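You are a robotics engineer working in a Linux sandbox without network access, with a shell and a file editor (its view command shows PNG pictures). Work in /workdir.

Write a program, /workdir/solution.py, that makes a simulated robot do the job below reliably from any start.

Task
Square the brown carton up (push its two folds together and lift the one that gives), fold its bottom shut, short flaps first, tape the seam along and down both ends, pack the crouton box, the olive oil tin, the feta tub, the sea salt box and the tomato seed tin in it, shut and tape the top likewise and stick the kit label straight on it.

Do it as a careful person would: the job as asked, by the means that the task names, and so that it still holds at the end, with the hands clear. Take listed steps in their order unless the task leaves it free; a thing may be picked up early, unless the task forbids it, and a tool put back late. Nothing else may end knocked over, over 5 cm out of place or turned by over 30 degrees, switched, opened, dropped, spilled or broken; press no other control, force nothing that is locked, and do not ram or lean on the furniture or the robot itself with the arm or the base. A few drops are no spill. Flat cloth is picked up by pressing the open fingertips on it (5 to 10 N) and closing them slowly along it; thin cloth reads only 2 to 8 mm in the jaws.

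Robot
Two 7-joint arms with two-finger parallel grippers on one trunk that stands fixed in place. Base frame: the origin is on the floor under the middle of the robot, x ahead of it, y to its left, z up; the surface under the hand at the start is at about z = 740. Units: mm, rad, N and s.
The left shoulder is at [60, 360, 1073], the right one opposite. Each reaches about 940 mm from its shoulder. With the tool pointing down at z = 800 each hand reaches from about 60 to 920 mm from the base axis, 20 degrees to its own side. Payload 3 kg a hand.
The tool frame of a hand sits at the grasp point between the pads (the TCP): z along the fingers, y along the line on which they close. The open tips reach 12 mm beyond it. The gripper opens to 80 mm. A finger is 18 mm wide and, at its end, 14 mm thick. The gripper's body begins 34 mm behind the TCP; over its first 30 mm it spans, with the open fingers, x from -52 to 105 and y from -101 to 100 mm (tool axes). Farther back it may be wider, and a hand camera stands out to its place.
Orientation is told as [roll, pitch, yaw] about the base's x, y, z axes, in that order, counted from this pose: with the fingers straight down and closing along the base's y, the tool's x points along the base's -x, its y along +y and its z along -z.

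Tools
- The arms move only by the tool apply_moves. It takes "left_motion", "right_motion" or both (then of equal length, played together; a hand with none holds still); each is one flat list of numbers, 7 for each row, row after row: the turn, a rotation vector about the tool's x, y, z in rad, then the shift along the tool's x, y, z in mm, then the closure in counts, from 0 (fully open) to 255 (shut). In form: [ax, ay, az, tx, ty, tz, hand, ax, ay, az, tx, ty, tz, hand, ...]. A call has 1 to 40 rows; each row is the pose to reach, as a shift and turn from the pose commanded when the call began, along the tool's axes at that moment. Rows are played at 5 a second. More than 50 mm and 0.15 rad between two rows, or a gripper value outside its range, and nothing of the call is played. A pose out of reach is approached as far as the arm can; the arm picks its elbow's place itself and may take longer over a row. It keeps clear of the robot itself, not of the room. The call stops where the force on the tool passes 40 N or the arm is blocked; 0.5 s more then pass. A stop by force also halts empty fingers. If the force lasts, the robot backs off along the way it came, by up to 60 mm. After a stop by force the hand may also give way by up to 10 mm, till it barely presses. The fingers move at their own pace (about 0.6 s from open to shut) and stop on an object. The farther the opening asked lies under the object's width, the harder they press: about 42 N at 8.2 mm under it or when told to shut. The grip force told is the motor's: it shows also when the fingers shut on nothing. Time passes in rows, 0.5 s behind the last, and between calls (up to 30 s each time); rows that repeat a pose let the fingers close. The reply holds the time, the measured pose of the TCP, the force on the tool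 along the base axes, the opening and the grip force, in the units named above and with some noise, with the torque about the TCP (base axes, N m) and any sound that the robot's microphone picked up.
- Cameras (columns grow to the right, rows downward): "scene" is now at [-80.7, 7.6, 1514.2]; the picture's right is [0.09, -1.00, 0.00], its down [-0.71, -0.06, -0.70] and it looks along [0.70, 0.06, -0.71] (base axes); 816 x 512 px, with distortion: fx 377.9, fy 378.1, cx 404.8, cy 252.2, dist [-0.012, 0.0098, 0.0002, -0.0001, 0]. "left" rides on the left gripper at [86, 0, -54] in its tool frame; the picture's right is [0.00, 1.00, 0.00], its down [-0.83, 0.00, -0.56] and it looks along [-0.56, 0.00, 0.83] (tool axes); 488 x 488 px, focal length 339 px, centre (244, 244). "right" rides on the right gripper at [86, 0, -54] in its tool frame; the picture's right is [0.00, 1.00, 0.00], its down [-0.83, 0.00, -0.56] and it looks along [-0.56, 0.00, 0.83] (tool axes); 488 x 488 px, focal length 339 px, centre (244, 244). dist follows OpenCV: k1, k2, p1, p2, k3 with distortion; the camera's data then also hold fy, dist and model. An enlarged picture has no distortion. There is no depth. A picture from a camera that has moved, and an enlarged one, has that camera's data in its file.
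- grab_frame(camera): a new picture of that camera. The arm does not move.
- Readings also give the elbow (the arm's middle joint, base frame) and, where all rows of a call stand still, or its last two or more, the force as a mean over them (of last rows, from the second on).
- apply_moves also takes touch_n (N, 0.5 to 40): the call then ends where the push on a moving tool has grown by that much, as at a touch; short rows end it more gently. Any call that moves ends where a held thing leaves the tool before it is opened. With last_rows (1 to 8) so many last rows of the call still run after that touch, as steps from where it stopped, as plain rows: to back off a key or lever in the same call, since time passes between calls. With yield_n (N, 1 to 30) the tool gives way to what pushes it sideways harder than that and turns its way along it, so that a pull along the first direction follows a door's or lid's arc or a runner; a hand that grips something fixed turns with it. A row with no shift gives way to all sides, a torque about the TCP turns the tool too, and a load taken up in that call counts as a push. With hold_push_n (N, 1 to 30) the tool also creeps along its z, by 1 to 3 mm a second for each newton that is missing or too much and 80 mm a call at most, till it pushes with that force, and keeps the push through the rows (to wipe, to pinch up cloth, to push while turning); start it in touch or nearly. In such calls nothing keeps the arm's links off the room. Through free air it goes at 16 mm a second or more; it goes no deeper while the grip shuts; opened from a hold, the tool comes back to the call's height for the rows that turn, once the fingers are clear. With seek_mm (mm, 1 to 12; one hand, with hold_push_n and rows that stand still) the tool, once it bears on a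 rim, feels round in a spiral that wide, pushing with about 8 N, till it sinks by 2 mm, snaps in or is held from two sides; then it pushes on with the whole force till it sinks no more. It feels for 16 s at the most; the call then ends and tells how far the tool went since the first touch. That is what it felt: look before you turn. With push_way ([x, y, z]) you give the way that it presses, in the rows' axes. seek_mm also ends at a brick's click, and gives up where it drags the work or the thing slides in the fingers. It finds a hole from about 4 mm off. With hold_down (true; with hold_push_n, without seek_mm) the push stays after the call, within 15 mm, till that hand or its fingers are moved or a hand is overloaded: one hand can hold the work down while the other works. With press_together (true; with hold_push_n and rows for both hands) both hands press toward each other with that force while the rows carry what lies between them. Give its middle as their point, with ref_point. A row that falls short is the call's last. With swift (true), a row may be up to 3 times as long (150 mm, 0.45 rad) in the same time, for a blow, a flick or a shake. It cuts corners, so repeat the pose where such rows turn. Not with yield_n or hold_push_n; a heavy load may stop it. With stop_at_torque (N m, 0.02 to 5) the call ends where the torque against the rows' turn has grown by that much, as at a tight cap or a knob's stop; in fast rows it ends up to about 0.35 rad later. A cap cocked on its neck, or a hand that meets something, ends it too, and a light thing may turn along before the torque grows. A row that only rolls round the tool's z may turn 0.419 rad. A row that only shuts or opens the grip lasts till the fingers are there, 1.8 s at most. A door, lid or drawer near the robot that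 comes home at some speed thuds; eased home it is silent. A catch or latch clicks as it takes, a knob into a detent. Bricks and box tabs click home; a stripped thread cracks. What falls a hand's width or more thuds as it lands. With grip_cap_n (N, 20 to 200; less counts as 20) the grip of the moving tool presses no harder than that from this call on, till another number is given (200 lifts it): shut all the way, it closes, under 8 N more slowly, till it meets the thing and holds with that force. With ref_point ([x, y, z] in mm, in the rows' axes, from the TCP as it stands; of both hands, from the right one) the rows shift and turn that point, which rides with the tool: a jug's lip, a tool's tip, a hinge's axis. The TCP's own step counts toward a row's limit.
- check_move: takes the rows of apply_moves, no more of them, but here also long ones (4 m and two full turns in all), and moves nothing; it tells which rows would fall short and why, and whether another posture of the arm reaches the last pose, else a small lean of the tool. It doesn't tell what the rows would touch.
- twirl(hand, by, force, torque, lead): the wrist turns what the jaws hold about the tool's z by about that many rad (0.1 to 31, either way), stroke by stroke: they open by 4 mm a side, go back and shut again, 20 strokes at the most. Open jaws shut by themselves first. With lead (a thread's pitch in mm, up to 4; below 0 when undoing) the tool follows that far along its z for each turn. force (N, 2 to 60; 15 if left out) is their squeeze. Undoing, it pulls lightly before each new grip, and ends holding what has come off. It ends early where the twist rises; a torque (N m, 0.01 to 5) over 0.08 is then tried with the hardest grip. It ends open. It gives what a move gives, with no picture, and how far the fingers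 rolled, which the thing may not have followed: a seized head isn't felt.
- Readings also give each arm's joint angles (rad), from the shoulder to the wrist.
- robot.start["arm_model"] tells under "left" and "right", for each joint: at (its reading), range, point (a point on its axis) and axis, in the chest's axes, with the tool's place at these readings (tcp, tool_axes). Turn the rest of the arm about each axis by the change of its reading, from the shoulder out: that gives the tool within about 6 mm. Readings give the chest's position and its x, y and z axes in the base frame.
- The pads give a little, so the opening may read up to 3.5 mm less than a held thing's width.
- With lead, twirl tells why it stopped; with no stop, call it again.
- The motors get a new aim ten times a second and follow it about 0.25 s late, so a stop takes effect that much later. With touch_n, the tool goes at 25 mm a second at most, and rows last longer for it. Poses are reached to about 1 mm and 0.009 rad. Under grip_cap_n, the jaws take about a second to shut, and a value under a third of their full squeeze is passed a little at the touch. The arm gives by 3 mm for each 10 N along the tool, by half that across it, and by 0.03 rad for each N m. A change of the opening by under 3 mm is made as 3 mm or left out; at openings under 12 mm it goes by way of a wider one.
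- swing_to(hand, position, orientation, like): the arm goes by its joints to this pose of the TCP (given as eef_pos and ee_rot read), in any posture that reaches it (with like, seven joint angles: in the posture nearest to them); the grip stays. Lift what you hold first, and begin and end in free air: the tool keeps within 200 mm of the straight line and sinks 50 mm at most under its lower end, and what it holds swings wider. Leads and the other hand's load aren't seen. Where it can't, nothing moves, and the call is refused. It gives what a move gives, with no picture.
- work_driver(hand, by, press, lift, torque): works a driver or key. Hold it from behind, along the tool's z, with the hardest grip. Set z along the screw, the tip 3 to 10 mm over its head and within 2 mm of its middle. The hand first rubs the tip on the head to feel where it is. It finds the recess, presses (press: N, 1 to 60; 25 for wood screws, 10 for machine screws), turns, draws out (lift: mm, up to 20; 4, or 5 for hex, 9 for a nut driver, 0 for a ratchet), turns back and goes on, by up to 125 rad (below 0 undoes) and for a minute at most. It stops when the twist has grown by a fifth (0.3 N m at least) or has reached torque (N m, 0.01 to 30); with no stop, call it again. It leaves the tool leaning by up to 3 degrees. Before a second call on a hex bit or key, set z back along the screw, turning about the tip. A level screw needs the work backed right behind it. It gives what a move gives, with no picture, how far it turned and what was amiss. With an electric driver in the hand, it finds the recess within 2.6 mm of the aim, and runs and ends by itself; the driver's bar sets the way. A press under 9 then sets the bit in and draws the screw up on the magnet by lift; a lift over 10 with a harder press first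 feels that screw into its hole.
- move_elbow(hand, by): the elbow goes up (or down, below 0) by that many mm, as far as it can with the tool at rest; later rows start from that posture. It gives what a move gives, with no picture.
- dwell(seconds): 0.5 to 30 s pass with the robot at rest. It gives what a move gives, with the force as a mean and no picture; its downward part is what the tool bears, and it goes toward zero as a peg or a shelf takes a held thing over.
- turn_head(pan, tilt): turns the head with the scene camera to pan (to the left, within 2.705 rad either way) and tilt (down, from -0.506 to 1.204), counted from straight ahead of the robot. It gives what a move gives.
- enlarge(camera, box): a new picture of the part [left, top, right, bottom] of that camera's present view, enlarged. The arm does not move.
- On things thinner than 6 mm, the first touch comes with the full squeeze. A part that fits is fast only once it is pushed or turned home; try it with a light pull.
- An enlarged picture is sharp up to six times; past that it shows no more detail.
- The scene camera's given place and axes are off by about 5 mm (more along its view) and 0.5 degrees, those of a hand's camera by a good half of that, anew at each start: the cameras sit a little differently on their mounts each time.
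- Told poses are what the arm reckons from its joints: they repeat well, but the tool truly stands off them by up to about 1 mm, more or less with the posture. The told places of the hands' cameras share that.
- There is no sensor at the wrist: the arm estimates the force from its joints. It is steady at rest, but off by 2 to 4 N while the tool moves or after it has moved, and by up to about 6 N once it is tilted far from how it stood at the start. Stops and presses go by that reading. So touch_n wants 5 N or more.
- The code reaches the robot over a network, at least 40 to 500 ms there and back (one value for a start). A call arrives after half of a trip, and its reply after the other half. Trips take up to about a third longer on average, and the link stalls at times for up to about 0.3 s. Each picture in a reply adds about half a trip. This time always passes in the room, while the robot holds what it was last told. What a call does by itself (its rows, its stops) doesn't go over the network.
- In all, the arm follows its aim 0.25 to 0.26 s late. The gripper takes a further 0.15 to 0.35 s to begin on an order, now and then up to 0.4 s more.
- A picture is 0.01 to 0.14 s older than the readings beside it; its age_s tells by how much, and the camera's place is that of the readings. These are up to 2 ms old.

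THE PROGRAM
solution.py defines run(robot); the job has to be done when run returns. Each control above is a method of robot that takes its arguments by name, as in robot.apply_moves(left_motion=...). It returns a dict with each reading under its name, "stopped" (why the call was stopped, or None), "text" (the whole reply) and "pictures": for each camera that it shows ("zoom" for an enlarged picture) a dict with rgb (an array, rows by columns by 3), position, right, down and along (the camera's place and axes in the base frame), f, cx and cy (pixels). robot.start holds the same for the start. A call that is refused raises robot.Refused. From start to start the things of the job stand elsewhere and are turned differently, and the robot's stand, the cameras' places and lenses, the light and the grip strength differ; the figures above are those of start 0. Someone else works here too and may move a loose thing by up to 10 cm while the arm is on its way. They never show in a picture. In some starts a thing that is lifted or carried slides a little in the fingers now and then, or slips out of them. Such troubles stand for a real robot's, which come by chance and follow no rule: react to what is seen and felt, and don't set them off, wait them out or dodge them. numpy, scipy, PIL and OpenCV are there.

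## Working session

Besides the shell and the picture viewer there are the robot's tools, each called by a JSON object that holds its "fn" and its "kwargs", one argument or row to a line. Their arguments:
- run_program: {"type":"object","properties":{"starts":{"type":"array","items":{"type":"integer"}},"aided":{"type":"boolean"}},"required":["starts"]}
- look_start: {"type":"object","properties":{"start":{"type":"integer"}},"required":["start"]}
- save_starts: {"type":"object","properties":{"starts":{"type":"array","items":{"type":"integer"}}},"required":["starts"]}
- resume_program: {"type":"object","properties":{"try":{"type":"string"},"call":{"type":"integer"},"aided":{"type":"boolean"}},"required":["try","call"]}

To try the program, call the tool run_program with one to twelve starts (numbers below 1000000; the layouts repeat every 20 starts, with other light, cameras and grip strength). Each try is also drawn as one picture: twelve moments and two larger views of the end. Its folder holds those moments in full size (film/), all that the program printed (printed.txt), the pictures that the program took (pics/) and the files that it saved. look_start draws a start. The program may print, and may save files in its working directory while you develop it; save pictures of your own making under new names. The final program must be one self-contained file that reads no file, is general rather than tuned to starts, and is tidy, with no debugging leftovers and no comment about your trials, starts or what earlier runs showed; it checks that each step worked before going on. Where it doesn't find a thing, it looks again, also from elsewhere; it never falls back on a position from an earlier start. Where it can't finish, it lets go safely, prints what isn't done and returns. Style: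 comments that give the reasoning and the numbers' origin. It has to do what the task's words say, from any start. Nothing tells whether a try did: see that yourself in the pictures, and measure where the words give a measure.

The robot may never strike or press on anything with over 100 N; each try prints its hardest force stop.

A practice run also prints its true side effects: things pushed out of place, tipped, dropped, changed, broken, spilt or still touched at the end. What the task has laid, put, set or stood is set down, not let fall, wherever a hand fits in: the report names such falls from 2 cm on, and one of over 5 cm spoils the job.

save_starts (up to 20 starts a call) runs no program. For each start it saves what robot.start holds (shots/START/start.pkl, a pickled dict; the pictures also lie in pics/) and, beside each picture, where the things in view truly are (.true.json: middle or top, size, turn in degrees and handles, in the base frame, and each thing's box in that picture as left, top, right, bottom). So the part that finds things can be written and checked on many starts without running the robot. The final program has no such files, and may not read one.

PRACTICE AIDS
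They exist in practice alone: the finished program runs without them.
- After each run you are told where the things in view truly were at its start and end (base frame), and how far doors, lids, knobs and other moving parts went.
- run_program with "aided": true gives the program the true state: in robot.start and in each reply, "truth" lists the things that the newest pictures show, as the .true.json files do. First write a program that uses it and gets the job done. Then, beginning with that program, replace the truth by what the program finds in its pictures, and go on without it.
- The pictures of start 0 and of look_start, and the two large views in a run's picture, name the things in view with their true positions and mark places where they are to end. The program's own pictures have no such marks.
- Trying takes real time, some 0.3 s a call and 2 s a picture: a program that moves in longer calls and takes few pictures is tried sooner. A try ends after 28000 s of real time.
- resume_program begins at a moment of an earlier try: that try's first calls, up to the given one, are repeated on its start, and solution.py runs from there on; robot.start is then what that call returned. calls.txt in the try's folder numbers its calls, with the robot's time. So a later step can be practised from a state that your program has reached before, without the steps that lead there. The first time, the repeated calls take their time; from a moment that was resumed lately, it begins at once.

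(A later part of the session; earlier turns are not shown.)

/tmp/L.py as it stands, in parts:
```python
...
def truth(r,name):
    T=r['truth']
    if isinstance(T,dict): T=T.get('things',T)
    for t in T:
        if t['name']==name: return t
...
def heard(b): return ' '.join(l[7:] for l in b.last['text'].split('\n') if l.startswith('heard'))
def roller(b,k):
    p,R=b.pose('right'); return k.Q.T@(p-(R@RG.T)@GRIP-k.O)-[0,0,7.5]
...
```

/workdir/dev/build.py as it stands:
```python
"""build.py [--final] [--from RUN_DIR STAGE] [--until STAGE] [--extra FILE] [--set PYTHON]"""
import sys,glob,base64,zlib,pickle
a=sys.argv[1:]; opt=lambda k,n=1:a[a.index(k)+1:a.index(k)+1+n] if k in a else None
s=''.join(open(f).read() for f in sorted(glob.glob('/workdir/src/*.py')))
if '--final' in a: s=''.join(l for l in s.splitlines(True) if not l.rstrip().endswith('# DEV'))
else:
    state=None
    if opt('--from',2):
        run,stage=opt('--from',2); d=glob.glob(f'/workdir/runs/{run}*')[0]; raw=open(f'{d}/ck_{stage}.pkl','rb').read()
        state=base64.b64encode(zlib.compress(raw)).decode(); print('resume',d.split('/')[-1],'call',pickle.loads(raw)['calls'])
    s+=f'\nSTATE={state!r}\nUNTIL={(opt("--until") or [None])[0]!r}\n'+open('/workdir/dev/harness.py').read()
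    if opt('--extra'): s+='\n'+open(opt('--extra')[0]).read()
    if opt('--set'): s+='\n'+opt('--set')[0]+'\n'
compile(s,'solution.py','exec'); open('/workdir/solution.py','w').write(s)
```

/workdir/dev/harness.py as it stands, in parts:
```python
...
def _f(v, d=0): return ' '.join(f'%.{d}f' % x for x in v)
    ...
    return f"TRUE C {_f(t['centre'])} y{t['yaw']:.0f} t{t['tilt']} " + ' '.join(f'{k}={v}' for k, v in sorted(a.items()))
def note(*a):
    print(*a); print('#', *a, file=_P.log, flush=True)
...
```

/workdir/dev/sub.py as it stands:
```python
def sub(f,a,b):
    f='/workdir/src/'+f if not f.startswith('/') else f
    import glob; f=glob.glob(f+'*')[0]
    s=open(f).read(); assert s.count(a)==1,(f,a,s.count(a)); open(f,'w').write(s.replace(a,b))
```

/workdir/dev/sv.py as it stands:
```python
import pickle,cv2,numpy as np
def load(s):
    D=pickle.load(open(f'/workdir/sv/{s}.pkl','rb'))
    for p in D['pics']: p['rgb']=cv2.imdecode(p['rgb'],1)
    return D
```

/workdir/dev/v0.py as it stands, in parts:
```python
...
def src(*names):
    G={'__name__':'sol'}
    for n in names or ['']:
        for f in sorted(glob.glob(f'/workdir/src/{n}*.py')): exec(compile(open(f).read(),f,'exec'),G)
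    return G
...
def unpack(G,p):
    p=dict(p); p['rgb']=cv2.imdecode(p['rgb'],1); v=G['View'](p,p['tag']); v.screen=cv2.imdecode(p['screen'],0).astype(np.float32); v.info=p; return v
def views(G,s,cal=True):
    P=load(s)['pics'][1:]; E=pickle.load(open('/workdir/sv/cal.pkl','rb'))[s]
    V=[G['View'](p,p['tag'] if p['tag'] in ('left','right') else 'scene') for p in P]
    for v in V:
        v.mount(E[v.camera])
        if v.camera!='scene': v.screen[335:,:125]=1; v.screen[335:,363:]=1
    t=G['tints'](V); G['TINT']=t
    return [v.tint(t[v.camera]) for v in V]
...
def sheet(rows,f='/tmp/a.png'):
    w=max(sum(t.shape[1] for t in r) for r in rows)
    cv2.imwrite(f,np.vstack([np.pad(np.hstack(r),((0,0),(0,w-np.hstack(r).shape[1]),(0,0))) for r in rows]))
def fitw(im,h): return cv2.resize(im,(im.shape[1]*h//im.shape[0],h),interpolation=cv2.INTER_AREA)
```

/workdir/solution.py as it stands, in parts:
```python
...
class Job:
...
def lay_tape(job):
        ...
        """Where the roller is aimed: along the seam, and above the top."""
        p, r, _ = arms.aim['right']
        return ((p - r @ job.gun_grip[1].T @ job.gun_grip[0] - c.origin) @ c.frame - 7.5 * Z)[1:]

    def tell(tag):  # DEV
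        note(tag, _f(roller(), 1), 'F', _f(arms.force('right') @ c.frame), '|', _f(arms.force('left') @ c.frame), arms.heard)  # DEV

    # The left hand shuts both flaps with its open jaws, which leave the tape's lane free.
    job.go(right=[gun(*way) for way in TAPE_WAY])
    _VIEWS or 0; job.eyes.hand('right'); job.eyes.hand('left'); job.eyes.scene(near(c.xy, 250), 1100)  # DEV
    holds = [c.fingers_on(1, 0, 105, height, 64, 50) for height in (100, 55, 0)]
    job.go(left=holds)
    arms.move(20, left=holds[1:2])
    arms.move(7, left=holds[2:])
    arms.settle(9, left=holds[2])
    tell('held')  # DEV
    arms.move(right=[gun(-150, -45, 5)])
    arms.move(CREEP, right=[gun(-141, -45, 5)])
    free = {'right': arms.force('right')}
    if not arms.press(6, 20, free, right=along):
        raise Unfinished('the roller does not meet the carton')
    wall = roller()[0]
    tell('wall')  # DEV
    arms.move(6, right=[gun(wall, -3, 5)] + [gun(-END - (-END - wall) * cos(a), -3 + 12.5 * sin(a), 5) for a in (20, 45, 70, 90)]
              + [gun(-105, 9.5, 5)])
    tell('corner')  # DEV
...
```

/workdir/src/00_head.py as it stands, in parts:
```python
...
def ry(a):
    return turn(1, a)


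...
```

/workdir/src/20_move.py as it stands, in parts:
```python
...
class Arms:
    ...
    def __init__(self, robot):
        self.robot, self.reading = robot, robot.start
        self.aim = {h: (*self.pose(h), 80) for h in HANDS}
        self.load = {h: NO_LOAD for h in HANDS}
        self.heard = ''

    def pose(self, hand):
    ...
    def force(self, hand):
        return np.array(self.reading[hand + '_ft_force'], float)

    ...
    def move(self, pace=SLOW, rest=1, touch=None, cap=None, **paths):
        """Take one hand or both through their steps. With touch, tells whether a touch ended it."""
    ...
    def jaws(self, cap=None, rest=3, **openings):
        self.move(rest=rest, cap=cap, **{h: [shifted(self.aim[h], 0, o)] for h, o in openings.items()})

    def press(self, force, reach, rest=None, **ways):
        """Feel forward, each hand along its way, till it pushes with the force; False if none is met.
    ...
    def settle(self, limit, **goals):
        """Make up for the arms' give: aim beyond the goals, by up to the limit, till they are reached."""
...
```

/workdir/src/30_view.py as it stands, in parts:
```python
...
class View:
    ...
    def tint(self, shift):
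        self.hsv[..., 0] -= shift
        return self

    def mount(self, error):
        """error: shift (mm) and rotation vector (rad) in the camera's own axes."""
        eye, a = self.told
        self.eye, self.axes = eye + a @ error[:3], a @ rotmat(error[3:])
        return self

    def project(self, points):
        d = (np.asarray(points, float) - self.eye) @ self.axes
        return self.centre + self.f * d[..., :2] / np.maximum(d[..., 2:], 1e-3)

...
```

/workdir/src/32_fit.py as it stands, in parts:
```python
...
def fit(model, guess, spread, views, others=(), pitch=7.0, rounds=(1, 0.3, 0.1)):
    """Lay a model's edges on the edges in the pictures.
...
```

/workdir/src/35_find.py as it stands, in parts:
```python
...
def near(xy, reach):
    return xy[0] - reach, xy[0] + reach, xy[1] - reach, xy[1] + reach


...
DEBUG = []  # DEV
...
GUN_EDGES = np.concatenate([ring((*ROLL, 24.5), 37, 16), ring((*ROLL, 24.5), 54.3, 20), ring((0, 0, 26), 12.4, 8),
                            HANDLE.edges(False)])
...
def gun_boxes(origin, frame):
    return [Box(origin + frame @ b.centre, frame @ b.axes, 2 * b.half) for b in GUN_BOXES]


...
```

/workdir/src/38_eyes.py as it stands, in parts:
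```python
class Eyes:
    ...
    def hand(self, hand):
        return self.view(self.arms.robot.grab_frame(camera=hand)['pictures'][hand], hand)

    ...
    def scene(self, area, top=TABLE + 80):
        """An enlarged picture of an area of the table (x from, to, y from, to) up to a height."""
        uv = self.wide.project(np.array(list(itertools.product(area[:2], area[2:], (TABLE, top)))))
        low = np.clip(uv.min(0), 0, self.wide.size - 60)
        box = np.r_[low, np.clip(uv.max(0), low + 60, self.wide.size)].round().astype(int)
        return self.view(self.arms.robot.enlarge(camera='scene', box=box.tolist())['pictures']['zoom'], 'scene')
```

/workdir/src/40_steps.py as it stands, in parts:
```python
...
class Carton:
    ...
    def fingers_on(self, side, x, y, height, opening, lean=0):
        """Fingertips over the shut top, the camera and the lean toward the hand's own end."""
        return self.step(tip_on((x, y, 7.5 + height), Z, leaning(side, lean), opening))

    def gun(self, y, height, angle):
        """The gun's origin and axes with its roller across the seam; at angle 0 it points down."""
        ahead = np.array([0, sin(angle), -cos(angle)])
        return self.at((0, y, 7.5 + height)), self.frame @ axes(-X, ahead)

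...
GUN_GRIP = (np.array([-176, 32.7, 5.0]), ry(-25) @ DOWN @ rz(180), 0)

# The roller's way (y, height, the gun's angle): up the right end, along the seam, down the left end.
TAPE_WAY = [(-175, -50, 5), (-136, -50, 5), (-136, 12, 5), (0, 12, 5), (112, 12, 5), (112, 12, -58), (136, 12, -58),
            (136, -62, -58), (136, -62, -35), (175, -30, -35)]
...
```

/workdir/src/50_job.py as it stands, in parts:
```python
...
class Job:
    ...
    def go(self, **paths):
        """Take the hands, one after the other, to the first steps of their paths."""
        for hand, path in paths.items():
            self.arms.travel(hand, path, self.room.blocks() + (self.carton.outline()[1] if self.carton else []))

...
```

```bash
cd /workdir && cat src/30_view.py src/32_fit.py src/38_eyes.py
```

```text
# ---------------------------------------------------------------------------------------------
# Pictures and cameras

class View:
    """A picture with its camera. The mount's error, once known, is taken off the told place."""

    def __init__(self, picture, camera):
        self.camera = camera
        self.rgb = np.ascontiguousarray(picture['rgb'])
        self.f = picture['f']
        self.centre = np.array([picture['cx'], picture['cy']])
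        self.told = (np.array(picture['position'], float),
                     Rotation.from_matrix(np.c_[picture['right'], picture['down'], picture['along']]).as_matrix())
        self.eye, self.axes = self.told
        self.size = np.array(self.rgb.shape[1::-1])
        smooth = cv2.GaussianBlur(self.rgb.astype(np.float32), (0, 0), 0.7)
        self.log = np.log(smooth + 25)  # an edge then has the same step in sun and in shade
        self.hsv = cv2.cvtColor(smooth / 255, cv2.COLOR_RGB2HSV)
        self.screen = np.zeros(self.rgb.shape[:2], np.float32)  # 1 where the robot is in the way

    def tint(self, shift):
        self.hsv[..., 0] -= shift
        return self

    def mount(self, error):
        """error: shift (mm) and rotation vector (rad) in the camera's own axes."""
        eye, a = self.told
        self.eye, self.axes = eye + a @ error[:3], a @ rotmat(error[3:])
        return self

    def project(self, points):
        d = (np.asarray(points, float) - self.eye) @ self.axes
        return self.centre + self.f * d[..., :2] / np.maximum(d[..., 2:], 1e-3)

    def rays(self, uv):
        d = (np.asarray(uv, float) - self.centre) / self.f
        return unit(np.concatenate([d, np.ones_like(d[..., :1])], -1) @ self.axes.T)

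    def inside(self, uv, rim=2):
        return ((uv >= rim) & (uv <= self.size - rim)).all(-1)

    def shows(self, points, boxes=()):
        """Whether points are in the picture, and hidden neither by the robot nor by the boxes."""
        uv = self.project(points)
        seen = self.inside(uv, 3) & (sample(self.screen, uv) < 0.5)
        for box in boxes:
            seen &= ~box.hides(points, self.eye)
        return seen


def sample(image, uv):
    """Bilinear values of an image at points of any shape; the border is repeated."""
    flat = (np.asarray(uv) - PIXEL).reshape(-1, 2).astype(np.float32)
    count = len(flat)
    flat = np.concatenate([flat, np.zeros((-count % 1024, 2), np.float32)]).reshape(-1, 1024, 2)
    out = cv2.remap(image, flat, None, cv2.INTER_LINEAR, borderMode=cv2.BORDER_REPLICATE)
    return out.reshape((-1,) + image.shape[2:])[:count].reshape(np.shape(uv)[:-1] + image.shape[2:])


PIXEL = 0.5  # picture coordinates count from the corner of the first pixel, arrays from its middle


def plane_grid(x0, x1, y0, y1, step, z):
    gx, gy = np.meshgrid(np.arange(x0, x1, step), np.arange(y0, y1, step), indexing='ij')
    return np.stack([gx, gy, np.full(gx.shape, float(z))], -1)


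def shared_marks(views):
    """Marks that pictures have in common: each mark's picture and place in it, and pairs of marks."""
    step, level = 0.8, TABLE + 30
    sift = cv2.SIFT_create(2000, contrastThreshold=0.015)
    places, codes = [], []
    for v in views:
        # Seen from straight above, a mark looks the same from every camera.
        ray = v.rays(v.size / 2)
        x, y, _ = v.eye + ray * (level - v.eye[2]) / ray[2]
        grid = plane_grid(max(200, x - 350), x + 350, y - 420, y + 420, step, level)
        top = sample(cv2.cvtColor(v.rgb, cv2.COLOR_RGB2GRAY), v.project(grid))
        keys, code = sift.detectAndCompute(top, cv2.erode(v.shows(grid).astype(np.uint8), np.ones((9, 9))))
        places.append(grid[0, 0] + step * np.array([(k.pt[1], k.pt[0], 0) for k in keys]).reshape(-1, 3))
        codes.append(code)
    first = np.cumsum([0] + [len(p) for p in places])
    pairs = []
    for i, j in itertools.combinations(range(len(views)), 2):
        if norm(views[i].eye - views[j].eye) < 30 or min(len(places[i]), len(places[j])) < 2:
            continue
        gap = (codes[i] ** 2).sum(1)[:, None] + (codes[j] ** 2).sum(1) - 2 * codes[i] @ codes[j].T
        gap[cdist(places[i], places[j]) > 90] = 400 ** 2  # more than the parallax of any of the things
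        best, (least, second) = gap.argmin(1), np.partition(gap, 1, 1)[:, :2].T
        sure = (least < 0.55 * second) & (least < 250 ** 2) & (gap.argmin(0)[best] == np.arange(len(best)))
        pairs += [(first[i] + k, first[j] + best[k]) for k in np.flatnonzero(sure)]
    return (np.repeat(np.arange(len(views)), np.diff(first)),
            np.concatenate([v.project(p) for v, p in zip(views, places)]), np.array(pairs).reshape(-1, 2))


def calibrate(views):
    """How each camera sits on its mount; the views are corrected by it.

    The rays to one mark must meet. The hands move by known amounts between the pictures, which
    fixes the scale and the place of the whole.
    """
    picture, uv, pairs = shared_marks(views)
    cameras = sorted({v.camera for v in views})
    # The sizes of the errors, as the robot's description gives them.
    spread = np.array([[5, 5, 8, .009, .009, .009] if c == 'scene' else [3, 3, 3, .005, .005, .005] for c in cameras])

    def rays(x, marks):
        eye, ray = np.zeros((2,) + marks.shape + (3,))
        for n, v in enumerate(views):
            v.mount((x.reshape(-1, 6) * spread)[cameras.index(v.camera)])
            mine = picture[marks] == n
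            eye[mine], ray[mine] = v.eye, v.rays(uv[marks[mine]])
        return eye, ray

    def pair_miss(x):
        eye, ray = rays(x, pairs)
        return ((eye[:, 1] - eye[:, 0]) * unit(np.cross(ray[:, 0], ray[:, 1]))).sum(1)[:, None]

    def solve(miss, x, softs):
        for soft in softs:  # wrong matches are weighed down step by step
            weight = 1 / (1 + (norm(miss(x)) / soft) ** 2)
            weight *= np.sqrt(min(1, 600 / (weight ** 2).sum())) / soft  # many marks share one error of the arm
            x = least_squares(lambda x: np.r_[(miss(x) * weight[:, None]).ravel(), x], x, max_nfev=3).x
        return x

    x = solve(pair_miss, np.zeros(spread.size), (6, 3))
    # A mark in three or more pictures also fixes depth, which a pair leaves free.
    good = pairs[norm(pair_miss(x)) < 3]
    _, track = connected_components(coo_matrix((np.ones(len(good)), good.T), (len(uv),) * 2), directed=False)
    length = np.bincount(track)
    pictures = np.bincount(np.unique(np.c_[track, picture], axis=0)[:, 0])
    marks = np.flatnonzero(((length >= 3) & (length == pictures))[track])
    track = np.unique(track[marks], return_inverse=True)[1]

    def track_miss(x):
        eye, ray = rays(x, marks)
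        across = np.eye(3) - ray[:, :, None] * ray[:, None]
        a, b = np.zeros((track.max() + 1, 3, 3)), np.zeros((track.max() + 1, 3, 1))
        np.add.at(a, track, across)
        np.add.at(b, track, across @ eye[..., None])
        return (across @ (np.linalg.solve(a, b)[track] - eye[..., None]))[..., 0]

    x = solve(track_miss, x, (4, 2, 1, 0.7, 0.7))
    rays(x, marks)
    return dict(zip(cameras, x.reshape(-1, 6) * spread))


WOOD = 25  # the table's hue; each camera's colour cast is taken off so that it shows this


def tints(views):
    """By how much each camera shifts the hue of the wood, which covers most of the table."""
    grid, hues = plane_grid(440, 760, -700, 700, 8.0, TABLE), {}
    for v in views:
        h, s, _ = sample(v.hsv, v.project(grid[v.shows(grid)])).T
        hues.setdefault(v.camera, []).extend(h[(h > 10) & (h < 48) & (s > 0.2)])
    return {camera: np.percentile(h, 30) - WOOD if h else 0 for camera, h in hues.items()}


def colour(view, points, hue, width, pale=0.2):
    """0 to 1: how well the picture has this hue at the points. Glare only takes saturation away."""
    h, s, _ = np.moveaxis(sample(view.hsv, view.project(points)), -1, 0)
    return np.clip(2 - 2 * np.abs(wrap(h - hue)) / width, 0, 1) * np.clip(s / pale - 0.5, 0, 1)


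def whiteness(view, points):
    _, s, v = np.moveaxis(sample(view.hsv, view.project(points)), -1, 0)
    return np.clip(2.5 - s / 0.1, 0, 1) * np.clip((v - 0.45) / 0.2, 0, 1)


def mean_of_views(views, points, measure, boxes=()):
    """Mean of measure(view, points) over the pictures that show each point; 0 where none does."""
    total, count = np.zeros((2,) + points.shape[:-1], np.float32)
    for v in views:
        seen = v.shows(points, boxes)
        if seen.any():
            total[seen] += measure(v, points[seen])
            count += seen
    return total / np.maximum(count, 1)


def fit(model, guess, spread, views, others=(), pitch=7.0, rounds=(1, 0.3, 0.1)):
    """Lay a model's edges on the edges in the pictures.

    model(numbers) gives edges (pairs of ends) and the blocks that can hide them. The numbers are
    sought within about twice the spread. Returns them and the share of the seen edges that lie on
    an edge of a picture.
    """
    x, spread = np.array(guess, float), np.array(spread, float)
    rng = np.random.default_rng(0)
    ends = model(x)[0]
    counts = np.maximum(1, norm(ends[:, 1] - ends[:, 0]) // pitch).astype(int)
    which = np.repeat(np.arange(len(ends)), counts)
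    part = np.concatenate([(np.arange(n) + 0.5) / n for n in counts])[:, None]
    half, quality = 40, 0.0  # a profile across an edge has 2 * half + 1 samples

    def points(numbers):
        e, blocks = model(numbers)
        return e[which, 0] * (1 - part) + e[which, 1] * part, unit(e[which, 1] - e[which, 0]), blocks

    for scale in rounds:
        p, along, blocks = points(x)
        moved = [points(x + 0.01 * d)[0] for d in np.diag(spread * scale)]
        slopes, peaks, steps = [], [], []
        for v in views:
            seen = v.shows(p, list(blocks) + list(others))
            uv = v.project(p[seen])
            tangent = v.project(p[seen] + along[seen]) - uv
            # An edge seen end on tells nothing.
            long = norm(tangent) > 0.3 * v.f / norm(p[seen] - v.eye)
            if long.sum() < 4:
                continue
            seen[seen], uv, tangent = long, uv[long], unit(tangent[long])
            across = tangent[:, ::-1] * [1, -1]
            slope = np.stack([((v.project(m[seen]) - uv) * across).sum(1) for m in moved], 1) / 0.01
            step = max(0.25, 2.5 * np.percentile(norm(slope), 90) / half)
            line = uv[:, None] + across[:, None] * (np.arange(-half, half + 1) * step)[:, None]
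            shift = across[:, None] * max(0.8, step * 0.6)
            jump = sum(sample(v.log, line + shift + t * tangent[:, None]) - sample(v.log, line - shift + t * tangent[:, None])
                       for t in (-2, 0, 2)) / 3
            strength = norm(jump)
            crest = strength >= ndimage.maximum_filter1d(strength, 3, axis=1)
            peaks.append(crest * strength ** 2 / (strength ** 2 + 0.12 ** 2))
            slopes.append(slope / step)
            steps.append(np.full(len(slope), step))
        if not slopes:
            return x, 0.0
        slopes, peaks, steps = np.concatenate(slopes), np.concatenate(peaks), np.concatenate(steps)
        rows, reach = np.arange(len(slopes)), np.arange(-12, 13)
        width = 4.0 if scale == rounds[-1] else 2.5
        pull = np.exp(ndimage.grey_dilation(np.log(peaks + 1e-4), structure=-0.5 * (reach[None] / width) ** 2))
        pull[:, [0, -1]] = pull.mean()

        def score(d):
            at = np.clip(d @ slopes.T + half, 0, 2 * half - 1e-6)
            i = at.astype(int)
            return (pull[rows, i] * (i + 1 - at) + pull[rows, i + 1] * (at - i)).mean(1)

        # Draw trials, then draw again round the best of them, ever closer.
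        trials = np.r_[np.zeros((1, len(x))), rng.normal(0, 1, (500 if scale == 1 else 150, len(x)))]
        for size in (0.4, 0.25, 0.15, 0.08, 0.04, 0.02):
            best = trials[np.argsort(-score(trials))[:6]]
            trials = np.r_[best, np.repeat(best, 20, 0) + rng.normal(0, size, (120, len(x)))]
        scores = score(trials)
        x, quality = x + trials[scores.argmax()] * spread * scale, scores.max()
    return x, quality


class Eyes:
    """Takes pictures, with the mounts' errors and the colour casts taken off and the robot masked."""

    BALL = unit(np.array([p for p in itertools.product((-1, 0, 1), repeat=3) if any(p)])) * 1.15

    def __init__(self, arms):
        self.arms, self.mounts, self.tints, self.wide = arms, {}, {}, None

    def robot_parts(self):
        for hand in HANDS:
            p, r = self.arms.pose(hand)
            for centre, radius in zip(arm_balls(self.arms.joints(hand), hand), ARM_RADII):
                yield centre + radius * self.BALL
            yield MIRROR[hand] @ SHOULDER + (85, 110, 130) * self.BALL
            for points in ([b.at(Box.CORNERS * (b.half + 2)) for b in HAND_BOXES]
                           + [finger(self.arms.opening(hand), s) * (1.3, 1, 1) for s in (1, -1)]):
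                yield p + points @ r.T

    def view(self, picture, camera):
        v = View(picture, camera).mount(self.mounts.get(camera, np.zeros(6))).tint(self.tints.get(camera, 0))
        for points in self.robot_parts():
            ahead = points[(points - v.eye) @ v.axes[:, 2] > 40]
            if len(ahead) > 2:
                cv2.fillConvexPoly(v.screen, cv2.convexHull(v.project(ahead).astype(np.int32)), 1)
        v.screen = cv2.dilate(v.screen, np.ones((9, 9)))
        return v

    def hand(self, hand):
        return self.view(self.arms.robot.grab_frame(camera=hand)['pictures'][hand], hand)

    def aim_head(self):
        """Turn the head to the table once; the scene camera's error is known for this place alone."""
        self.arms.take(self.arms.robot.turn_head(pan=0, tilt=0.85))
        self.wide = View(self.arms.robot.grab_frame(camera='scene')['pictures']['scene'], 'scene')

    def scene(self, area, top=TABLE + 80):
        """An enlarged picture of an area of the table (x from, to, y from, to) up to a height."""
        uv = self.wide.project(np.array(list(itertools.product(area[:2], area[2:], (TABLE, top)))))
        low = np.clip(uv.min(0), 0, self.wide.size - 60)
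        box = np.r_[low, np.clip(uv.max(0), low + 60, self.wide.size)].round().astype(int)
        return self.view(self.arms.robot.enlarge(camera='scene', box=box.tolist())['pictures']['zoom'], 'scene')
```

```bash
cd /workdir && cat src/35_find.py
```

```text
# ---------------------------------------------------------------------------------------------
# The things of the job. Sizes were measured in pictures from several sides.

# Length, width and height; hue, its tolerance and the saturation that counts. Feta is white.
GOODS = {
    'crouton box': ((100, 54, 40), (39, 18, 0.42)),
    'olive oil tin': ((90, 50, 32), (95, 36, 0.2)),
    'feta tub': ((70, 52, 36), None),
    'sea salt box': ((70, 46, 32), (211, 30, 0.2)),
    'tomato seed tin': ((60, 42, 22), (3, 18, 0.13)),
}
WHOLE_TABLE = (220, 900, -760, 760)


def near(xy, reach):
    return xy[0] - reach, xy[0] + reach, xy[1] - reach, xy[1] + reach


def line(*points):
    p = np.array(points, float)
    return np.stack([p[:-1], p[1:]], 1)


def ring(centre, radius, count):
    """A level circle as a polygon whose sides cut it evenly."""
    a = np.linspace(0, 360, count + 1)
    return line(*(np.array(centre) + radius / cos(180 / count) ** (2 / 3) * np.c_[cos(a), sin(a), 0 * a]))


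def oblong(cells, middle, size):
    return (np.abs(cells - middle) - np.array(size) / 2).max(-1)


def match(layers, grid, reach, yaws, count=3):
    """The best places (x, y, yaw, score) for shapes that are filled and have a bare rim.

    layers: pairs of a map over the grid and a function that gives the distance from the shape.
    """
    step = grid[1, 0, 0] - grid[0, 0, 0]
    n = int((reach + 16) / step)
    cells = np.stack(np.meshgrid(*[np.arange(-n, n + 1) * step] * 2, indexing='ij'), -1)
    scores = np.zeros((len(yaws),) + grid.shape[:2], np.float32)
    for (i, yaw), (image, shape) in itertools.product(enumerate(yaws), layers):
        out = shape(cells @ rz(yaw)[:2, :2])
        fill, rim = out < 0, (out > 4) & (out < 16)
        kernel = (fill / fill.sum() - rim / rim.sum()).astype(np.float32)
        scores[i] += cv2.filter2D(image, -1, kernel, borderType=cv2.BORDER_CONSTANT) / len(layers)
    best, turned, found = scores.max(0), scores.argmax(0), []
    for _ in range(count):
        i = np.unravel_index(best.argmax(), best.shape)
        found.append((*grid[i][:2], yaws[turned[i]], best[i]))
        best[norm(grid[..., :2] - grid[i][:2]) < 50] = -1
    return [f for f in found if f[3] > max(0.08, 0.25 * found[0][3])]


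def best_fit(model, places, spread, views, others, least, turns=(0,), pitch=7.0):
    """The numbers (x, y, yaw) of the place where both colour and edges agree best, or None."""
    best, top = None, 0
    for (*guess, filled), extra in itertools.product(places, turns):
        x, quality = fit(model, np.add(guess, (0, 0, extra)), spread, views, others, pitch)
        if DEBUG: DEBUG.append((quality, filled))  # DEV
        if quality > least and quality * min(filled, 0.2) > top:
            best, top = x, quality * min(filled, 0.2)
    return best


DEBUG = []  # DEV


def find_good(name, views, area, others=(), size=None, foot=TABLE):
    """The block of one of the goods, or None."""
    size, hue = size or GOODS[name][0], GOODS[name][1]
    grid = plane_grid(*area, 4.0, foot + size[2])
    image = mean_of_views(views, grid, (lambda v, p: colour(v, p, *hue)) if hue else whiteness, others)
    for box in others:
        image[box.distance(grid - Z * size[2] / 2) < -3] = 0

    def model(x):
        # Edges are rounded by about 1 mm, and a frame is printed 2.5 mm inside the top's outline.
        box = standing(x, x[2], np.subtract(size, (1.6, 1.6, 0.4)), foot)
        frame = np.array([(1, 1), (1, -1), (-1, -1), (-1, 1), (1, 1)]) * (np.array(size[:2]) / 2 - 2.5)
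        return np.concatenate([box.edges(), line(*box.at(np.c_[frame, [size[2] / 2] * 5]))]), [box]

    places = match([(image, lambda c: oblong(c, 0, size[:2]))], grid, np.hypot(*size[:2]) / 2, np.arange(0, 180, 10), 5)
    # The sides have the top's colour, so a squat box can seem turned by a quarter.
    x = best_fit(model, places, (5, 5, 7), views, others, 0.48, (0, 90))
    return None if x is None else standing(x, x[2], size, foot)


# The flat carton in its own axes: the flaps for the bottom toward -x, the folds at y = +-206.5.
# Seen from above are a short wall (left of the slots at y = 35) and a long wall.
FLAT_EDGES = np.concatenate([
    line((-48, 206.5, 746), (48, 206.5, 746)), line((-48, -206.5, 752), (48, -206.5, 752)),
    *[line((55 * s, -202.6, 752.6), (137.3 * s, -202.6, 752.6), (137.3 * s, 33, 752.6), (55 * s, 33, 752.6))
      for s in (1, -1)],
    *[line((55 * s, 203, 747), (133.7 * s, 203, 747), (133.7 * s, 37, 752.6), (55 * s, 37, 752.6)) for s in (1, -1)]])


def flat_block(flat):
    return standing(flat, flat[2], (275, 413, 13))


def card(view, points):
    """Card is some 12 degrees yellower than the wood."""
    return colour(view, points, WOOD + 13, 9, 0.14)


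def find_flat(views, area, others=()):
    """Middle and yaw of the flat carton, or None."""
    grid = plane_grid(*area, 6.0, TABLE + 10)
    image = mean_of_views(views, grid, card, others)
    places = match([(image, lambda c: oblong(c, 0, (272, 410)))], grid, 250, np.arange(-90, 90, 4), 2)
    return best_fit(lambda x: (FLAT_EDGES @ rz(x[2]).T + [x[0], x[1], 0], []), places, (7, 7, 2.5), views, others,
                    0.5, pitch=12)


# The tape gun lies on its side plate. Its axes: the origin in the middle of the roller, x from the
# handle to the roller, y toward the roll and the blade, z up from the plate.
GUN_LEVEL = TABLE + 29
ROLL = np.array([-105, 60.0])
HANDLE = Box((-230.5, 32.7, 0), np.eye(3), (129, 21, 30))
GUN_EDGES = np.concatenate([ring((*ROLL, 24.5), 37, 16), ring((*ROLL, 24.5), 54.3, 20), ring((0, 0, 26), 12.4, 8),
                            HANDLE.edges(False)])
GUN_BOXES = [Box((*ROLL, 0), rz(a), (101, 42, 50)) for a in (0, 45, 90, 135)] + [
    Box((*ROLL, 0), np.eye(3), (28, 28, 58)), Box(HANDLE.centre, np.eye(3), (132, 24, 34)),
    Box((-35, 15, 0), rz(-20), (100, 36, 54)), Box((-130, 35, -27), np.eye(3), (135, 50, 4))]

GUN_BALLS = np.array([[0, 0, 0, 35], [*ROLL, 0, 62], [-50, 25, 0, 45], [-220, 33, 0, 25], [-275, 33, 0, 25]])


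def gun_boxes(origin, frame):
    return [Box(origin + frame @ b.centre, frame @ b.axes, 2 * b.half) for b in GUN_BOXES]


def find_gun(views, area, others=()):
    """The gun's origin and axes as it lies on the table, or None. Hub and handle are mint green."""
    grid = plane_grid(*area, 4.0, GUN_LEVEL + 20)
    image = mean_of_views(views, grid, lambda v, p: colour(v, p, 142, 36, 0.1), others)
    layers = [(image, lambda c: norm(c) - 37), (image, lambda c: oblong(c, HANDLE.centre[:2] - ROLL, (129, 22)))]

    def origin(x):
        return np.array([x[0], x[1], GUN_LEVEL]) - rz(x[2]) @ [*ROLL, 0]

    def model(x):
        o, frame = origin(x), rz(x[2])
        return o + GUN_EDGES @ frame.T, [Box(o + frame @ HANDLE.centre, frame, 2 * HANDLE.half)]

    x = best_fit(model, match(layers, grid, 200, np.arange(-180, 180, 5), 2), (4, 4, 3), views, others, 0.45)
    return None if x is None else (origin(x), rz(x[2]))


# The label lies on its feeder, x from its free end to its green band; the feeder's middle is 26 mm
# along x from the label's.
LABEL_LEVEL = TABLE + 75
LABEL_EDGES = np.concatenate([line((35, 38.5, 0), (-57.5, 38.5, 0), (-57.5, -38.5, 0), (35, -38.5, 0), (35, 38.5, 0)),
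                              line((35, 38.5, 0), (57.5, 38.5, 0), (57.5, -38.5, 0), (35, -38.5, 0))])


def find_label(views, area, others=()):
    """Middle and yaw of the label on its feeder, or None."""
    grid = plane_grid(*area, 4.0, LABEL_LEVEL)
    layers = [(mean_of_views(views, grid, whiteness, others), lambda c: oblong(c, (-11, 0), (92, 76))),
              (mean_of_views(views, grid, lambda v, p: colour(v, p, 112, 40, 0.15), others),
               lambda c: oblong(c, (46, 0), (22, 76)))]
    return best_fit(lambda x: (LABEL_EDGES @ rz(x[2]).T + [x[0], x[1], LABEL_LEVEL], []),
                    match(layers, grid, 70, np.arange(-180, 180, 8)), (4, 4, 5), views, others, 0.5)


def label_boxes(label):
    """The label and its feeder."""
    return [standing(label, label[2], (116, 78, 3), LABEL_LEVEL - 2),
            standing(label[:2] + (rz(label[2]) @ [26, 0, 0])[:2], label[2], (118, 120, 75))]


def find_front(views, others):
    """x of the table's front edge. The scene camera also sees the lower edge of the 30 mm top."""
    def model(x):
        top = Box((x[0] + 300, 0, TABLE - 15), rz(x[1]), (600, 1000, 30))
        return np.concatenate([line(top.at((-300, -450, z)), top.at((-300, 450, z))) for z in (-15, 15)]), [top]

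    fits = [fit(model, (x, 0), (12, 0.5), views, others, 25, (1, 0.2)) for x in range(220, 500, 40)]
    return max(fits, key=lambda f: f[1])[0][0]


def leaflet_box(x):
    """The leaflet is an A3 sheet that leans back by 27 degrees; x tells its foot's middle and its yaw."""
    frame = rz(x[2]) @ ry(27)
    return Box(np.r_[x[:2], TABLE + 2] + frame @ (60, 0, 148.5), frame, (120, 420, 297))


def find_leaflet(views, area, others=()):
    """The block of the leaflet and its stand, or None."""
    def model(x):
        return line(*leaflet_box(x).at(np.array([(-1, 1, 1), (-1, 1, -1), (-1, -1, -1), (-1, -1, 1), (-1, 1, 1)])
                                       * (60, 210, 148.5))), []

    # From the robot's head the sheet covers the table behind its foot.
    grid = plane_grid(max(area[0], 500), area[1] + 300, *area[2:], 8.0, TABLE)
    image = mean_of_views([v for v in views if v.camera == 'scene'], grid, whiteness)
    places = match([(image, lambda c: oblong(c, (30, 0), (60, 440)))], grid, 230, np.arange(-21, 22, 3), 4)
    x = best_fit(model, places, (8, 12, 2), views, others, 0.4, pitch=15)
    return None if x is None else leaflet_box(x)


def find_clutter(views, known, front):
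    """Points over the things on the table that are no part of the job: no picture shows wood there."""
    grid = plane_grid(front + 20, 900, -850, 850, 5.0, TABLE)
    bare, seen = np.zeros((2,) + grid.shape[:2], bool)
    for v in views:
        shown = v.shows(grid)
        _, s, light = np.moveaxis(sample(v.hsv, v.project(grid)), -1, 0)
        bare |= shown & (colour(v, grid, WOOD + 1, 9, 0.12) > 0.8) & (s < 0.6) & (light > 0.2)
        seen |= shown
    for box in known:
        bare |= box.distance(grid + Z) < 25
    return grid[::2, ::2][ndimage.binary_opening(seen & ~bare, np.ones((5, 5)))[::2, ::2]]


# For each thing: how to find it, the blocks that it fills, and how far it reaches from the first one.
THINGS = {
    'flat carton': (find_flat, lambda flat: [flat_block(flat)], 260),
    'tape gun': (find_gun, lambda gun: gun_boxes(*gun), 210),
    'kit label': (find_label, label_boxes, 80),
    'leaflet': (find_leaflet, lambda box: [box], 300),
    **{name: (functools.partial(find_good, name), lambda box: [box], 70) for name in GOODS},
}
```

```bash
cd /workdir && cat > /tmp/t.py <<'E'
from v0 import *
G=src(); globals().update(G)
D=pickle.load(open('runs/067_start0/views.pkl','rb'))
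V=[unpack(G,p).mount(D['mounts'][p['tag']]).tint(D['tints'][p['tag']]) for p in D['views'] if 168<=p['call']<=170]
p,r,o=V[0].info['poses']['right']; Gf=r@GUN_GRIP[1].T; O=p-Gf@GUN_GRIP[0]
E=O+GUN_EDGES@Gf.T
ims=[]
for v in V:
    im=v.rgb[...,::-1].copy()
    for e in E:
        for u in v.project(np.linspace(e[0],e[1],4)): cv2.circle(im,(int(u[0]*8-4),int(u[1]*8-4)),8,(255,255,0),-1,cv2.LINE_AA,3)
    ims.append(fitw(im,488))
sheet([ims])
t=V[0].info['truth']['green tape gun']; print(t, O, Gf.round(2)); print(Gf.T@(np.array(t['centre'])-O))
E
./py /tmp/t.py
```

```text
{'name': 'green tape gun', 'centre': [708.0, -192.0, 1017.0], 'size': [307.0, 125.0, 58.0], 'yaw': 120.0, 'tilt': 90, 'foot_top_z': [858.0, 1175.0], 'handles': [[705.0, -183.0, 1111.0]]} [ 682.5804877  -135.19789563  880.2184566 ] [[-0.04  0.42 -0.91]
 [ 0.08 -0.91 -0.42]
 [-1.   -0.09  0.  ]]
[-141.68491958   50.06756623    0.66607575]
```

View /tmp/a.png

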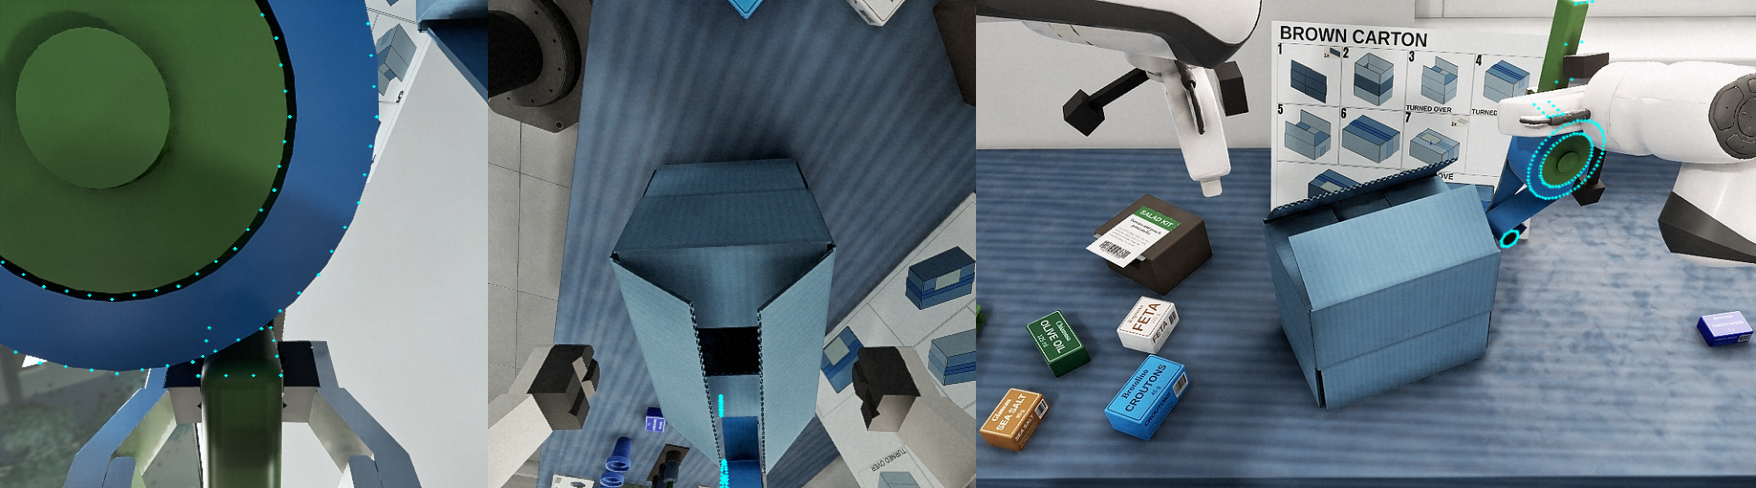

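```bash
cd /workdir && ./py - <<'E'
from sub import sub
sub('/workdir/dev/v0.py',"p['rgb']=cv2.imdecode(p['rgb'],1);","p['rgb']=cv2.imdecode(p['rgb'],1)[...,::-1];")
sub('40_','''# The roller's way''','''
def gun_at(pose, grip):
    """The gun's origin and axes, from the pose of the hand and its grip."""
    frame = pose[1] @ grip[1].T
    return pose[0] - frame @ grip[0], frame


def find_gun_grip(view, pose, guess):
    """How the hand holds the gun, or None. The handle can slide and tip in the jaws."""
    def grip(x):
        return guess[0] + (x[0], 0, x[1]), ry(x[2]) @ guess[1], 0

    def model(x):
        origin, frame = gun_at(pose, grip(x))
        return origin + GUN_EDGES @ frame.T, gun_boxes(origin, frame)[:4]

    fits = [fit(model, (0, 0, 0), spread, [view], (), 3) for spread in ((1.5, 1.5, 1), (6, 5, 4))]
    x, quality = max(fits, key=lambda f: f[1])
    if DEBUG: DEBUG.append((x, quality))  # DEV
    return grip(x) if quality > 0.45 else None


# The roller's way''')
E
cat > /tmp/t.py <<'E'
from v0 import *
G=src(); globals().update(G)
D=pickle.load(open('runs/067_start0/views.pkl','rb'))
V=[unpack(G,p).mount(D['mounts'][p['tag']]).tint(D['tints'][p['tag']]) for p in D['views'] if 168<=p['call']<=170]
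pose=V[0].info['poses']['right'][:2]
DEBUG.append(0); rng=np.random.default_rng(1)
for i in range(10):
    e=rng.normal(0,1,3)*(5,4,4)*(i>0)
    t=time.time(); g=find_gun_grip(V[0],pose,(GUN_GRIP[0]+(e[0],0,e[1]),ry(e[2])@GUN_GRIP[1],0))
    print(e.round(1),(DEBUG[-1][0]+e).round(1),round(DEBUG[-1][1],2),g and (gun_at(pose,GUN_GRIP)[1].T@(gun_at(pose,g)[0]-gun_at(pose,GUN_GRIP)[0])).round(1),round(time.time()-t,2))
E
./py /tmp/t.py
```

```text
[0. 0. 0.] [0.  4.3 4.8] 0.57 [ 0.1  0.  10.6] 0.03
[-6.5  3.6  1.8] [0.2 3.7 4. ] 0.57 [-0.   0.   8.6] 0.02
[-2.7  2.3  1.5] [0.2 3.7 4.1] 0.59 [-0.  -0.   8.8] 0.03
[1.5 0.1 2.2] [0.  3.8 4.4] 0.58 [ 0.1 -0.   9.6] 0.02
[-3.7 -0.7 -1.9] [0.1 4.4 4.9] 0.58 [ 0.1 -0.  10.7] 0.03
[ 3.   0.2 -1.2] [0.1 3.9 4.4] 0.57 [0.  0.  9.5] 0.02
[-3.9 -1.   0. ] [0.1 4.3 4.8] 0.58 [ 0.1 -0.  10.3] 0.03
[-1.4  5.2  4. ] [0.  4.2 4.7] 0.58 [ 0.1  0.  10.4] 0.03
[-13.6  -7.6  -0.7] [-0.3 -3.  -1.1] 0.46 [ 0.3  0.  -0.5] 0.03
[-2.1  0.9  0.9] [0.2 3.7 4. ] 0.59 [-0.   0.   8.6] 0.03
```

```bash
cd /workdir && ./py - <<'E'
from sub import sub
sub('20_','''        self.heard = ''
        for i in range''','''        for i in range''')
sub('65_','''    job.go(right=[gun(*way) for way in TAPE_WAY])
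    _VIEWS or 0; job.eyes.hand('right'); job.eyes.hand('left'); job.eyes.scene(near(c.xy, 250), 1100)  # DEV
    holds = [c.fingers_on(1, 0, 105, height, 64, 50) for height in (100, 55, 0)]
    job.go(left=holds)
    arms.move(20, left=holds[1:2])
    arms.move(7, left=holds[2:])
    arms.settle(9, left=holds[2])
    tell('held')  # DEV
    arms.move(right=[gun(-150, -45, 5)])
''','''    job.go(right=[gun(-175, 80, 5)] + [gun(*way) for way in TAPE_WAY])
    holds = [c.fingers_on(1, 0, 62, height, 64, 50) for height in (120, 60, 0)]
    job.go(left=holds)
    job.eyes.hand('right'); job.eyes.hand('left'); true_gun()  # DEV
    arms.move(20, left=holds[1:2])
    free = {'left': arms.force('left')}
    arms.move(7, left=holds[2:])
    arms.press(20, 14, free, left=-Z)
    tell('held')  # DEV
    arms.move(25, right=[gun(-170, -45, 5)])
    arms.move(right=[gun(-150, -45, 5)])
''')
sub('65_','''        note(tag, _f(roller(), 1), 'F', _f(arms.force('right') @ c.frame), '|', _f(arms.force('left') @ c.frame), arms.heard)  # DEV
''','''        note(tag, _f(roller(), 1), 'F', _f(arms.force('right') @ c.frame), '|', _f(arms.force('left') @ c.frame), arms.heard[7:50]); arms.heard = ''  # DEV
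''')
sub('/workdir/dev/harness.py','def note(*a):','''def true_gun():
    t = _P.truth['green tape gun']; o, G = gun_at(_J.arms.pose('right'), GUN_GRIP)
    note('gun off', _f((np.array(t['centre']) - o) @ G - (-141.5, 49.5, 0), 1), '| handle', _f((np.array(t['handles'][0]) - o) @ G - (-234, 32.7, 0), 1), 'green tape gun' in _P.new)
def note(*a):''')
E
./py dev/build.py --from 067 tape_bottom
```

```text
resume 067_start0 call 153
```

{"fn": "resume_program", "kwargs": {
  "try": "067_start0",
  "call": 153,
  "aided": true
}}

```text
start 0: the program ran to its end; ended at 1104 s after 515 calls; force stops 0; side effects: none; picture: runs/068_start0/film.png
truly, at the start (base frame, mm): brown carton middle [610.0, 75.0, 742.0], turned -96.0 degrees; crouton box middle [492.0, 321.0, 760.0], turned -22.0 degrees; brown carton inside top [565.0, 80.0, 828.0], turned -96.0 degrees; olive oil tin middle [587.0, 469.0, 756.0], turned -142.0 degrees; feta tub middle [619.0, 351.0, 758.0], turned -16.0 degrees; sea salt box middle [459.0, 484.0, 756.0], turned -13.0 degrees; tomato seed tin middle [615.0, -459.0, 751.0], turned -80.0 degrees; kit label middle [745.0, 386.0, 815.0], turned -123.0 degrees; brown carton back bottom flap middle [499.0, -84.0, 752.0], turned to 0.0 degrees (shut 90.0, open 0.0); brown carton right bottom flap middle [499.0, -120.0, 745.0], turned to -0.0 degrees (shut 90.0, open 0.0); brown carton back wall middle [592.0, -94.0, 752.0], turned to 178.0 degrees (shut 90.0, open 0.0); brown carton front bottom flap middle [516.0, 85.0, 742.0], turned to 0.0 degrees (shut 90.0, open 0.0); brown carton left bottom flap middle [524.0, 119.0, 749.0], turned to 0.0 degrees (shut 90.0, open 0.0); folded green t-shirt middle [566.0,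 685.0, 771.0], turned -89.0 degrees; brown carton left wall middle [613.0, 110.0, 749.0], turned to 2.0 degrees (shut 90.0, open 0.0); brown carton back top flap middle [686.0, -103.0, 752.0], turned to 0.0 degrees (shut 90.0, open 0.0)
truly, at the end (base frame, mm): brown carton middle [695.0, 40.0, 792.0], turned -67.0 degrees; kit label middle [747.0, 385.0, 815.0], turned -123.0 degrees; planter pot middle [569.0, -595.0, 769.0], turned -90.0 degrees; folded green t-shirt middle [566.0, 685.0, 771.0], turned -89.0 degrees; planter pot middle [569.0, -681.0, 769.0], turned -90.0 degrees; folded green t-shirt middle [569.0, 690.0, 750.0], turned -91.0 degrees; planter pot middle [569.0, -767.0, 769.0], turned -90.0 degrees; chive seedling middle [694.0, -608.0, 794.0], turned -90.0 degrees
truly, parts that move: brown carton back bottom flap turns from 90 (shut) to 0 (open) degrees: 0 at the start, 0 to 90.3 on the way, 90 at the end; brown carton right bottom flap turns from 90 (shut) to 0 (open) degrees: -0 at the start, -0 to 99.2 on the way, 89.7 at the end; brown carton back wall turns from 90 (shut) to 0 (open) degrees: 178 at the start, 78.3 to 178 on the way, 90.2 at the end; brown carton front bottom flap turns from 90 (shut) to 0 (open) degrees: 0 at the start, -0.1 to 90.3 on the way, 90 at the end; brown carton left bottom flap turns from 90 (shut) to 0 (open) degrees: 0 at the start, 0 to 101.4 on the way, 89.7 at the end; brown carton left wall turns from 90 (shut) to 0 (open) degrees: 2 at the start, 2 to 101.7 on the way, 89.8 at the end; brown carton back top flap turns from 90 (shut) to 0 (open) degrees: 0 at the start, -0.2 to 90.3 on the way, 90.2 at the end; brown carton right wall turns from 90 (shut) to 0 (open) degrees: 101.6 at the start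, 87.8 to 101.7 on the way, 89.8 at the end
grip ['-2 6 1', '1 -6 0']
carton 612 1 20.5 0.1 0 0 0 -0 q0.68 TRUE C 693 31 792 y-70 t90 bbf=90 bw=90 fbf=90 lbf=90 lw=90 rbf=90 rw=90
crouton box False level 784.0 -1 0 2 0.6 0.8 -0.1 1.6 -0.1 0.8 1.0
behind False -0 -1 1
pushed -1 -2 1
carton 613 1 20.5 0.0 0 0 0 -1 q0.69 TRUE C 693 31 792 y-70 t90 bbf=90 bw=90 fbf=90 lbf=90 lw=90 rbf=90 rw=90
   true 25 88 767 -179 0
olive oil tin False level 784.0 -0 0 1 0.5 0.8 0.1 1.7 0.1 0.5 0.8
behind False -0 -1 2
pushed 1 -1 2
carton 613 1 20.5 0.1 0 0 0 -1 q0.68 TRUE C 693 31 792 y-70 t90 bbf=90 bw=90 fbf=90 lbf=90 lw=90 rbf=90 rw=90
   true 25 -94 763 -180 0
feta tub False level 784.0 1 -0 1 0.6 0.8 -0.0 1.7 0.0 0.7 0.9
carton 613 1 20.5 0.1 0 0 0 -0 q0.69 TRUE C 693 31 792 y-70 t90 bbf=90 bw=90 fbf=90 lbf=90 lw=90 rbf=90 rw=90
   true 26 -0 762 -1 0
sea salt box False level 806.8 1 -0 3 0.8 0.8 -0.3 1.7 0.3 0.7 0.7
carton 613 1 20.5 0.1 0 0 0 -0 q0.68 TRUE C 693 31 792 y-70 t90 bbf=90 bw=90 fbf=90 lbf=90 lw=90 rbf=90 rw=90
   true 25 -1 796 -181 0
tomato seed tin False level 828.3 0 1 2 0.5 0.7 0.1 1.6 -0.1 0.8 0.3
carton 612 1 20.4 0.2 0 -0 0 -0 q0.67 TRUE C 693 31 792 y-70 t90 bbf=90 bw=90 fbf=90 lbf=90 lw=90 rbf=90 rw=90
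   true 24 1 823 -180 0
carton 612 1 20.6 0.1 0 0 -0 -0 q0.67 TRUE C 693 31 792 y-70 t90 bbf=90 bw=90 fbf=90 lbf=90 lw=90 rbf=90 rw=90
fold grip 3.4 3.4 TRUE C 693 32 792 y-69 t90 bbf=90 bw=90 fbf=90 lbf=90 ltf=80 lw=90 rbf=90 rtf=78 rw=90
folded 4 4 12 | -5 -2 15 TRUE C 694 40 792 y-67 t90 bbf=90 btf=90 bw=90 fbf=90 ftf=90 lbf=90 ltf=90 lw=90 rbf=90 rtf=90 rw=90
carton 615 7 23.2 0.1 50 46 85 87 q0.61 TRUE C 694 40 792 y-67 t90 bbf=90 btf=51 bw=90 fbf=90 ftf=46 lbf=90 ltf=87 lw=90 rbf=90 rtf=87 rw=90
gun off -0.5 0.1 0.4 | handle -1.9 0.3 0.1 True
held -174.1 79.8 F 1 -0 -6 | 2 2 24 
wall -129.0 -45.0 F 1 -8 -5 | 2 2 23 rip
corner -105.0 9.5 F -0 -0 -5 | 2 2 23 rip, rip
top -105.0 7.7 F -0 -1 -0 | 2 2 23 
end 112.0 7.7 F 0 -3 0 | 1 -1 0 rip, ripheard: rip, rip
held 112.0 24.0 F 1 -1 -5 | -2 3 17 
wall 129.9 -12.0 F 0 6 -4 | -1 2 17 rip
down 129.9 -66.0 F 2 3 -4 | -1 2 17 rip, snap, rip
-40 129.9 -66.0 F 0 6 -4 | -1 1 17 ripheard: snap
carton 616 6 23.3 0.2 93 92 90 79 q0.47 TRUE C 695 39 792 y-67 t90 bbf=90 btf=90 bw=90 fbf=90 ftf=90 lbf=90 ltf=90 lw=90 rbf=90 rtf=90 rw=90
laid 1 -0 2 
carton 616 6 23.3 0.2 92 92 89 77 q0.43 TRUE C 695 40 792 y-67 t90 bbf=90 btf=90 bw=90 fbf=90 ftf=90 lbf=90 ltf=90 lw=90 rbf=90 rtf=90 rw=90
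   true 270 296 -24 -146 0
ALL DONE
calls 668 refused 0 t 1103.9
```

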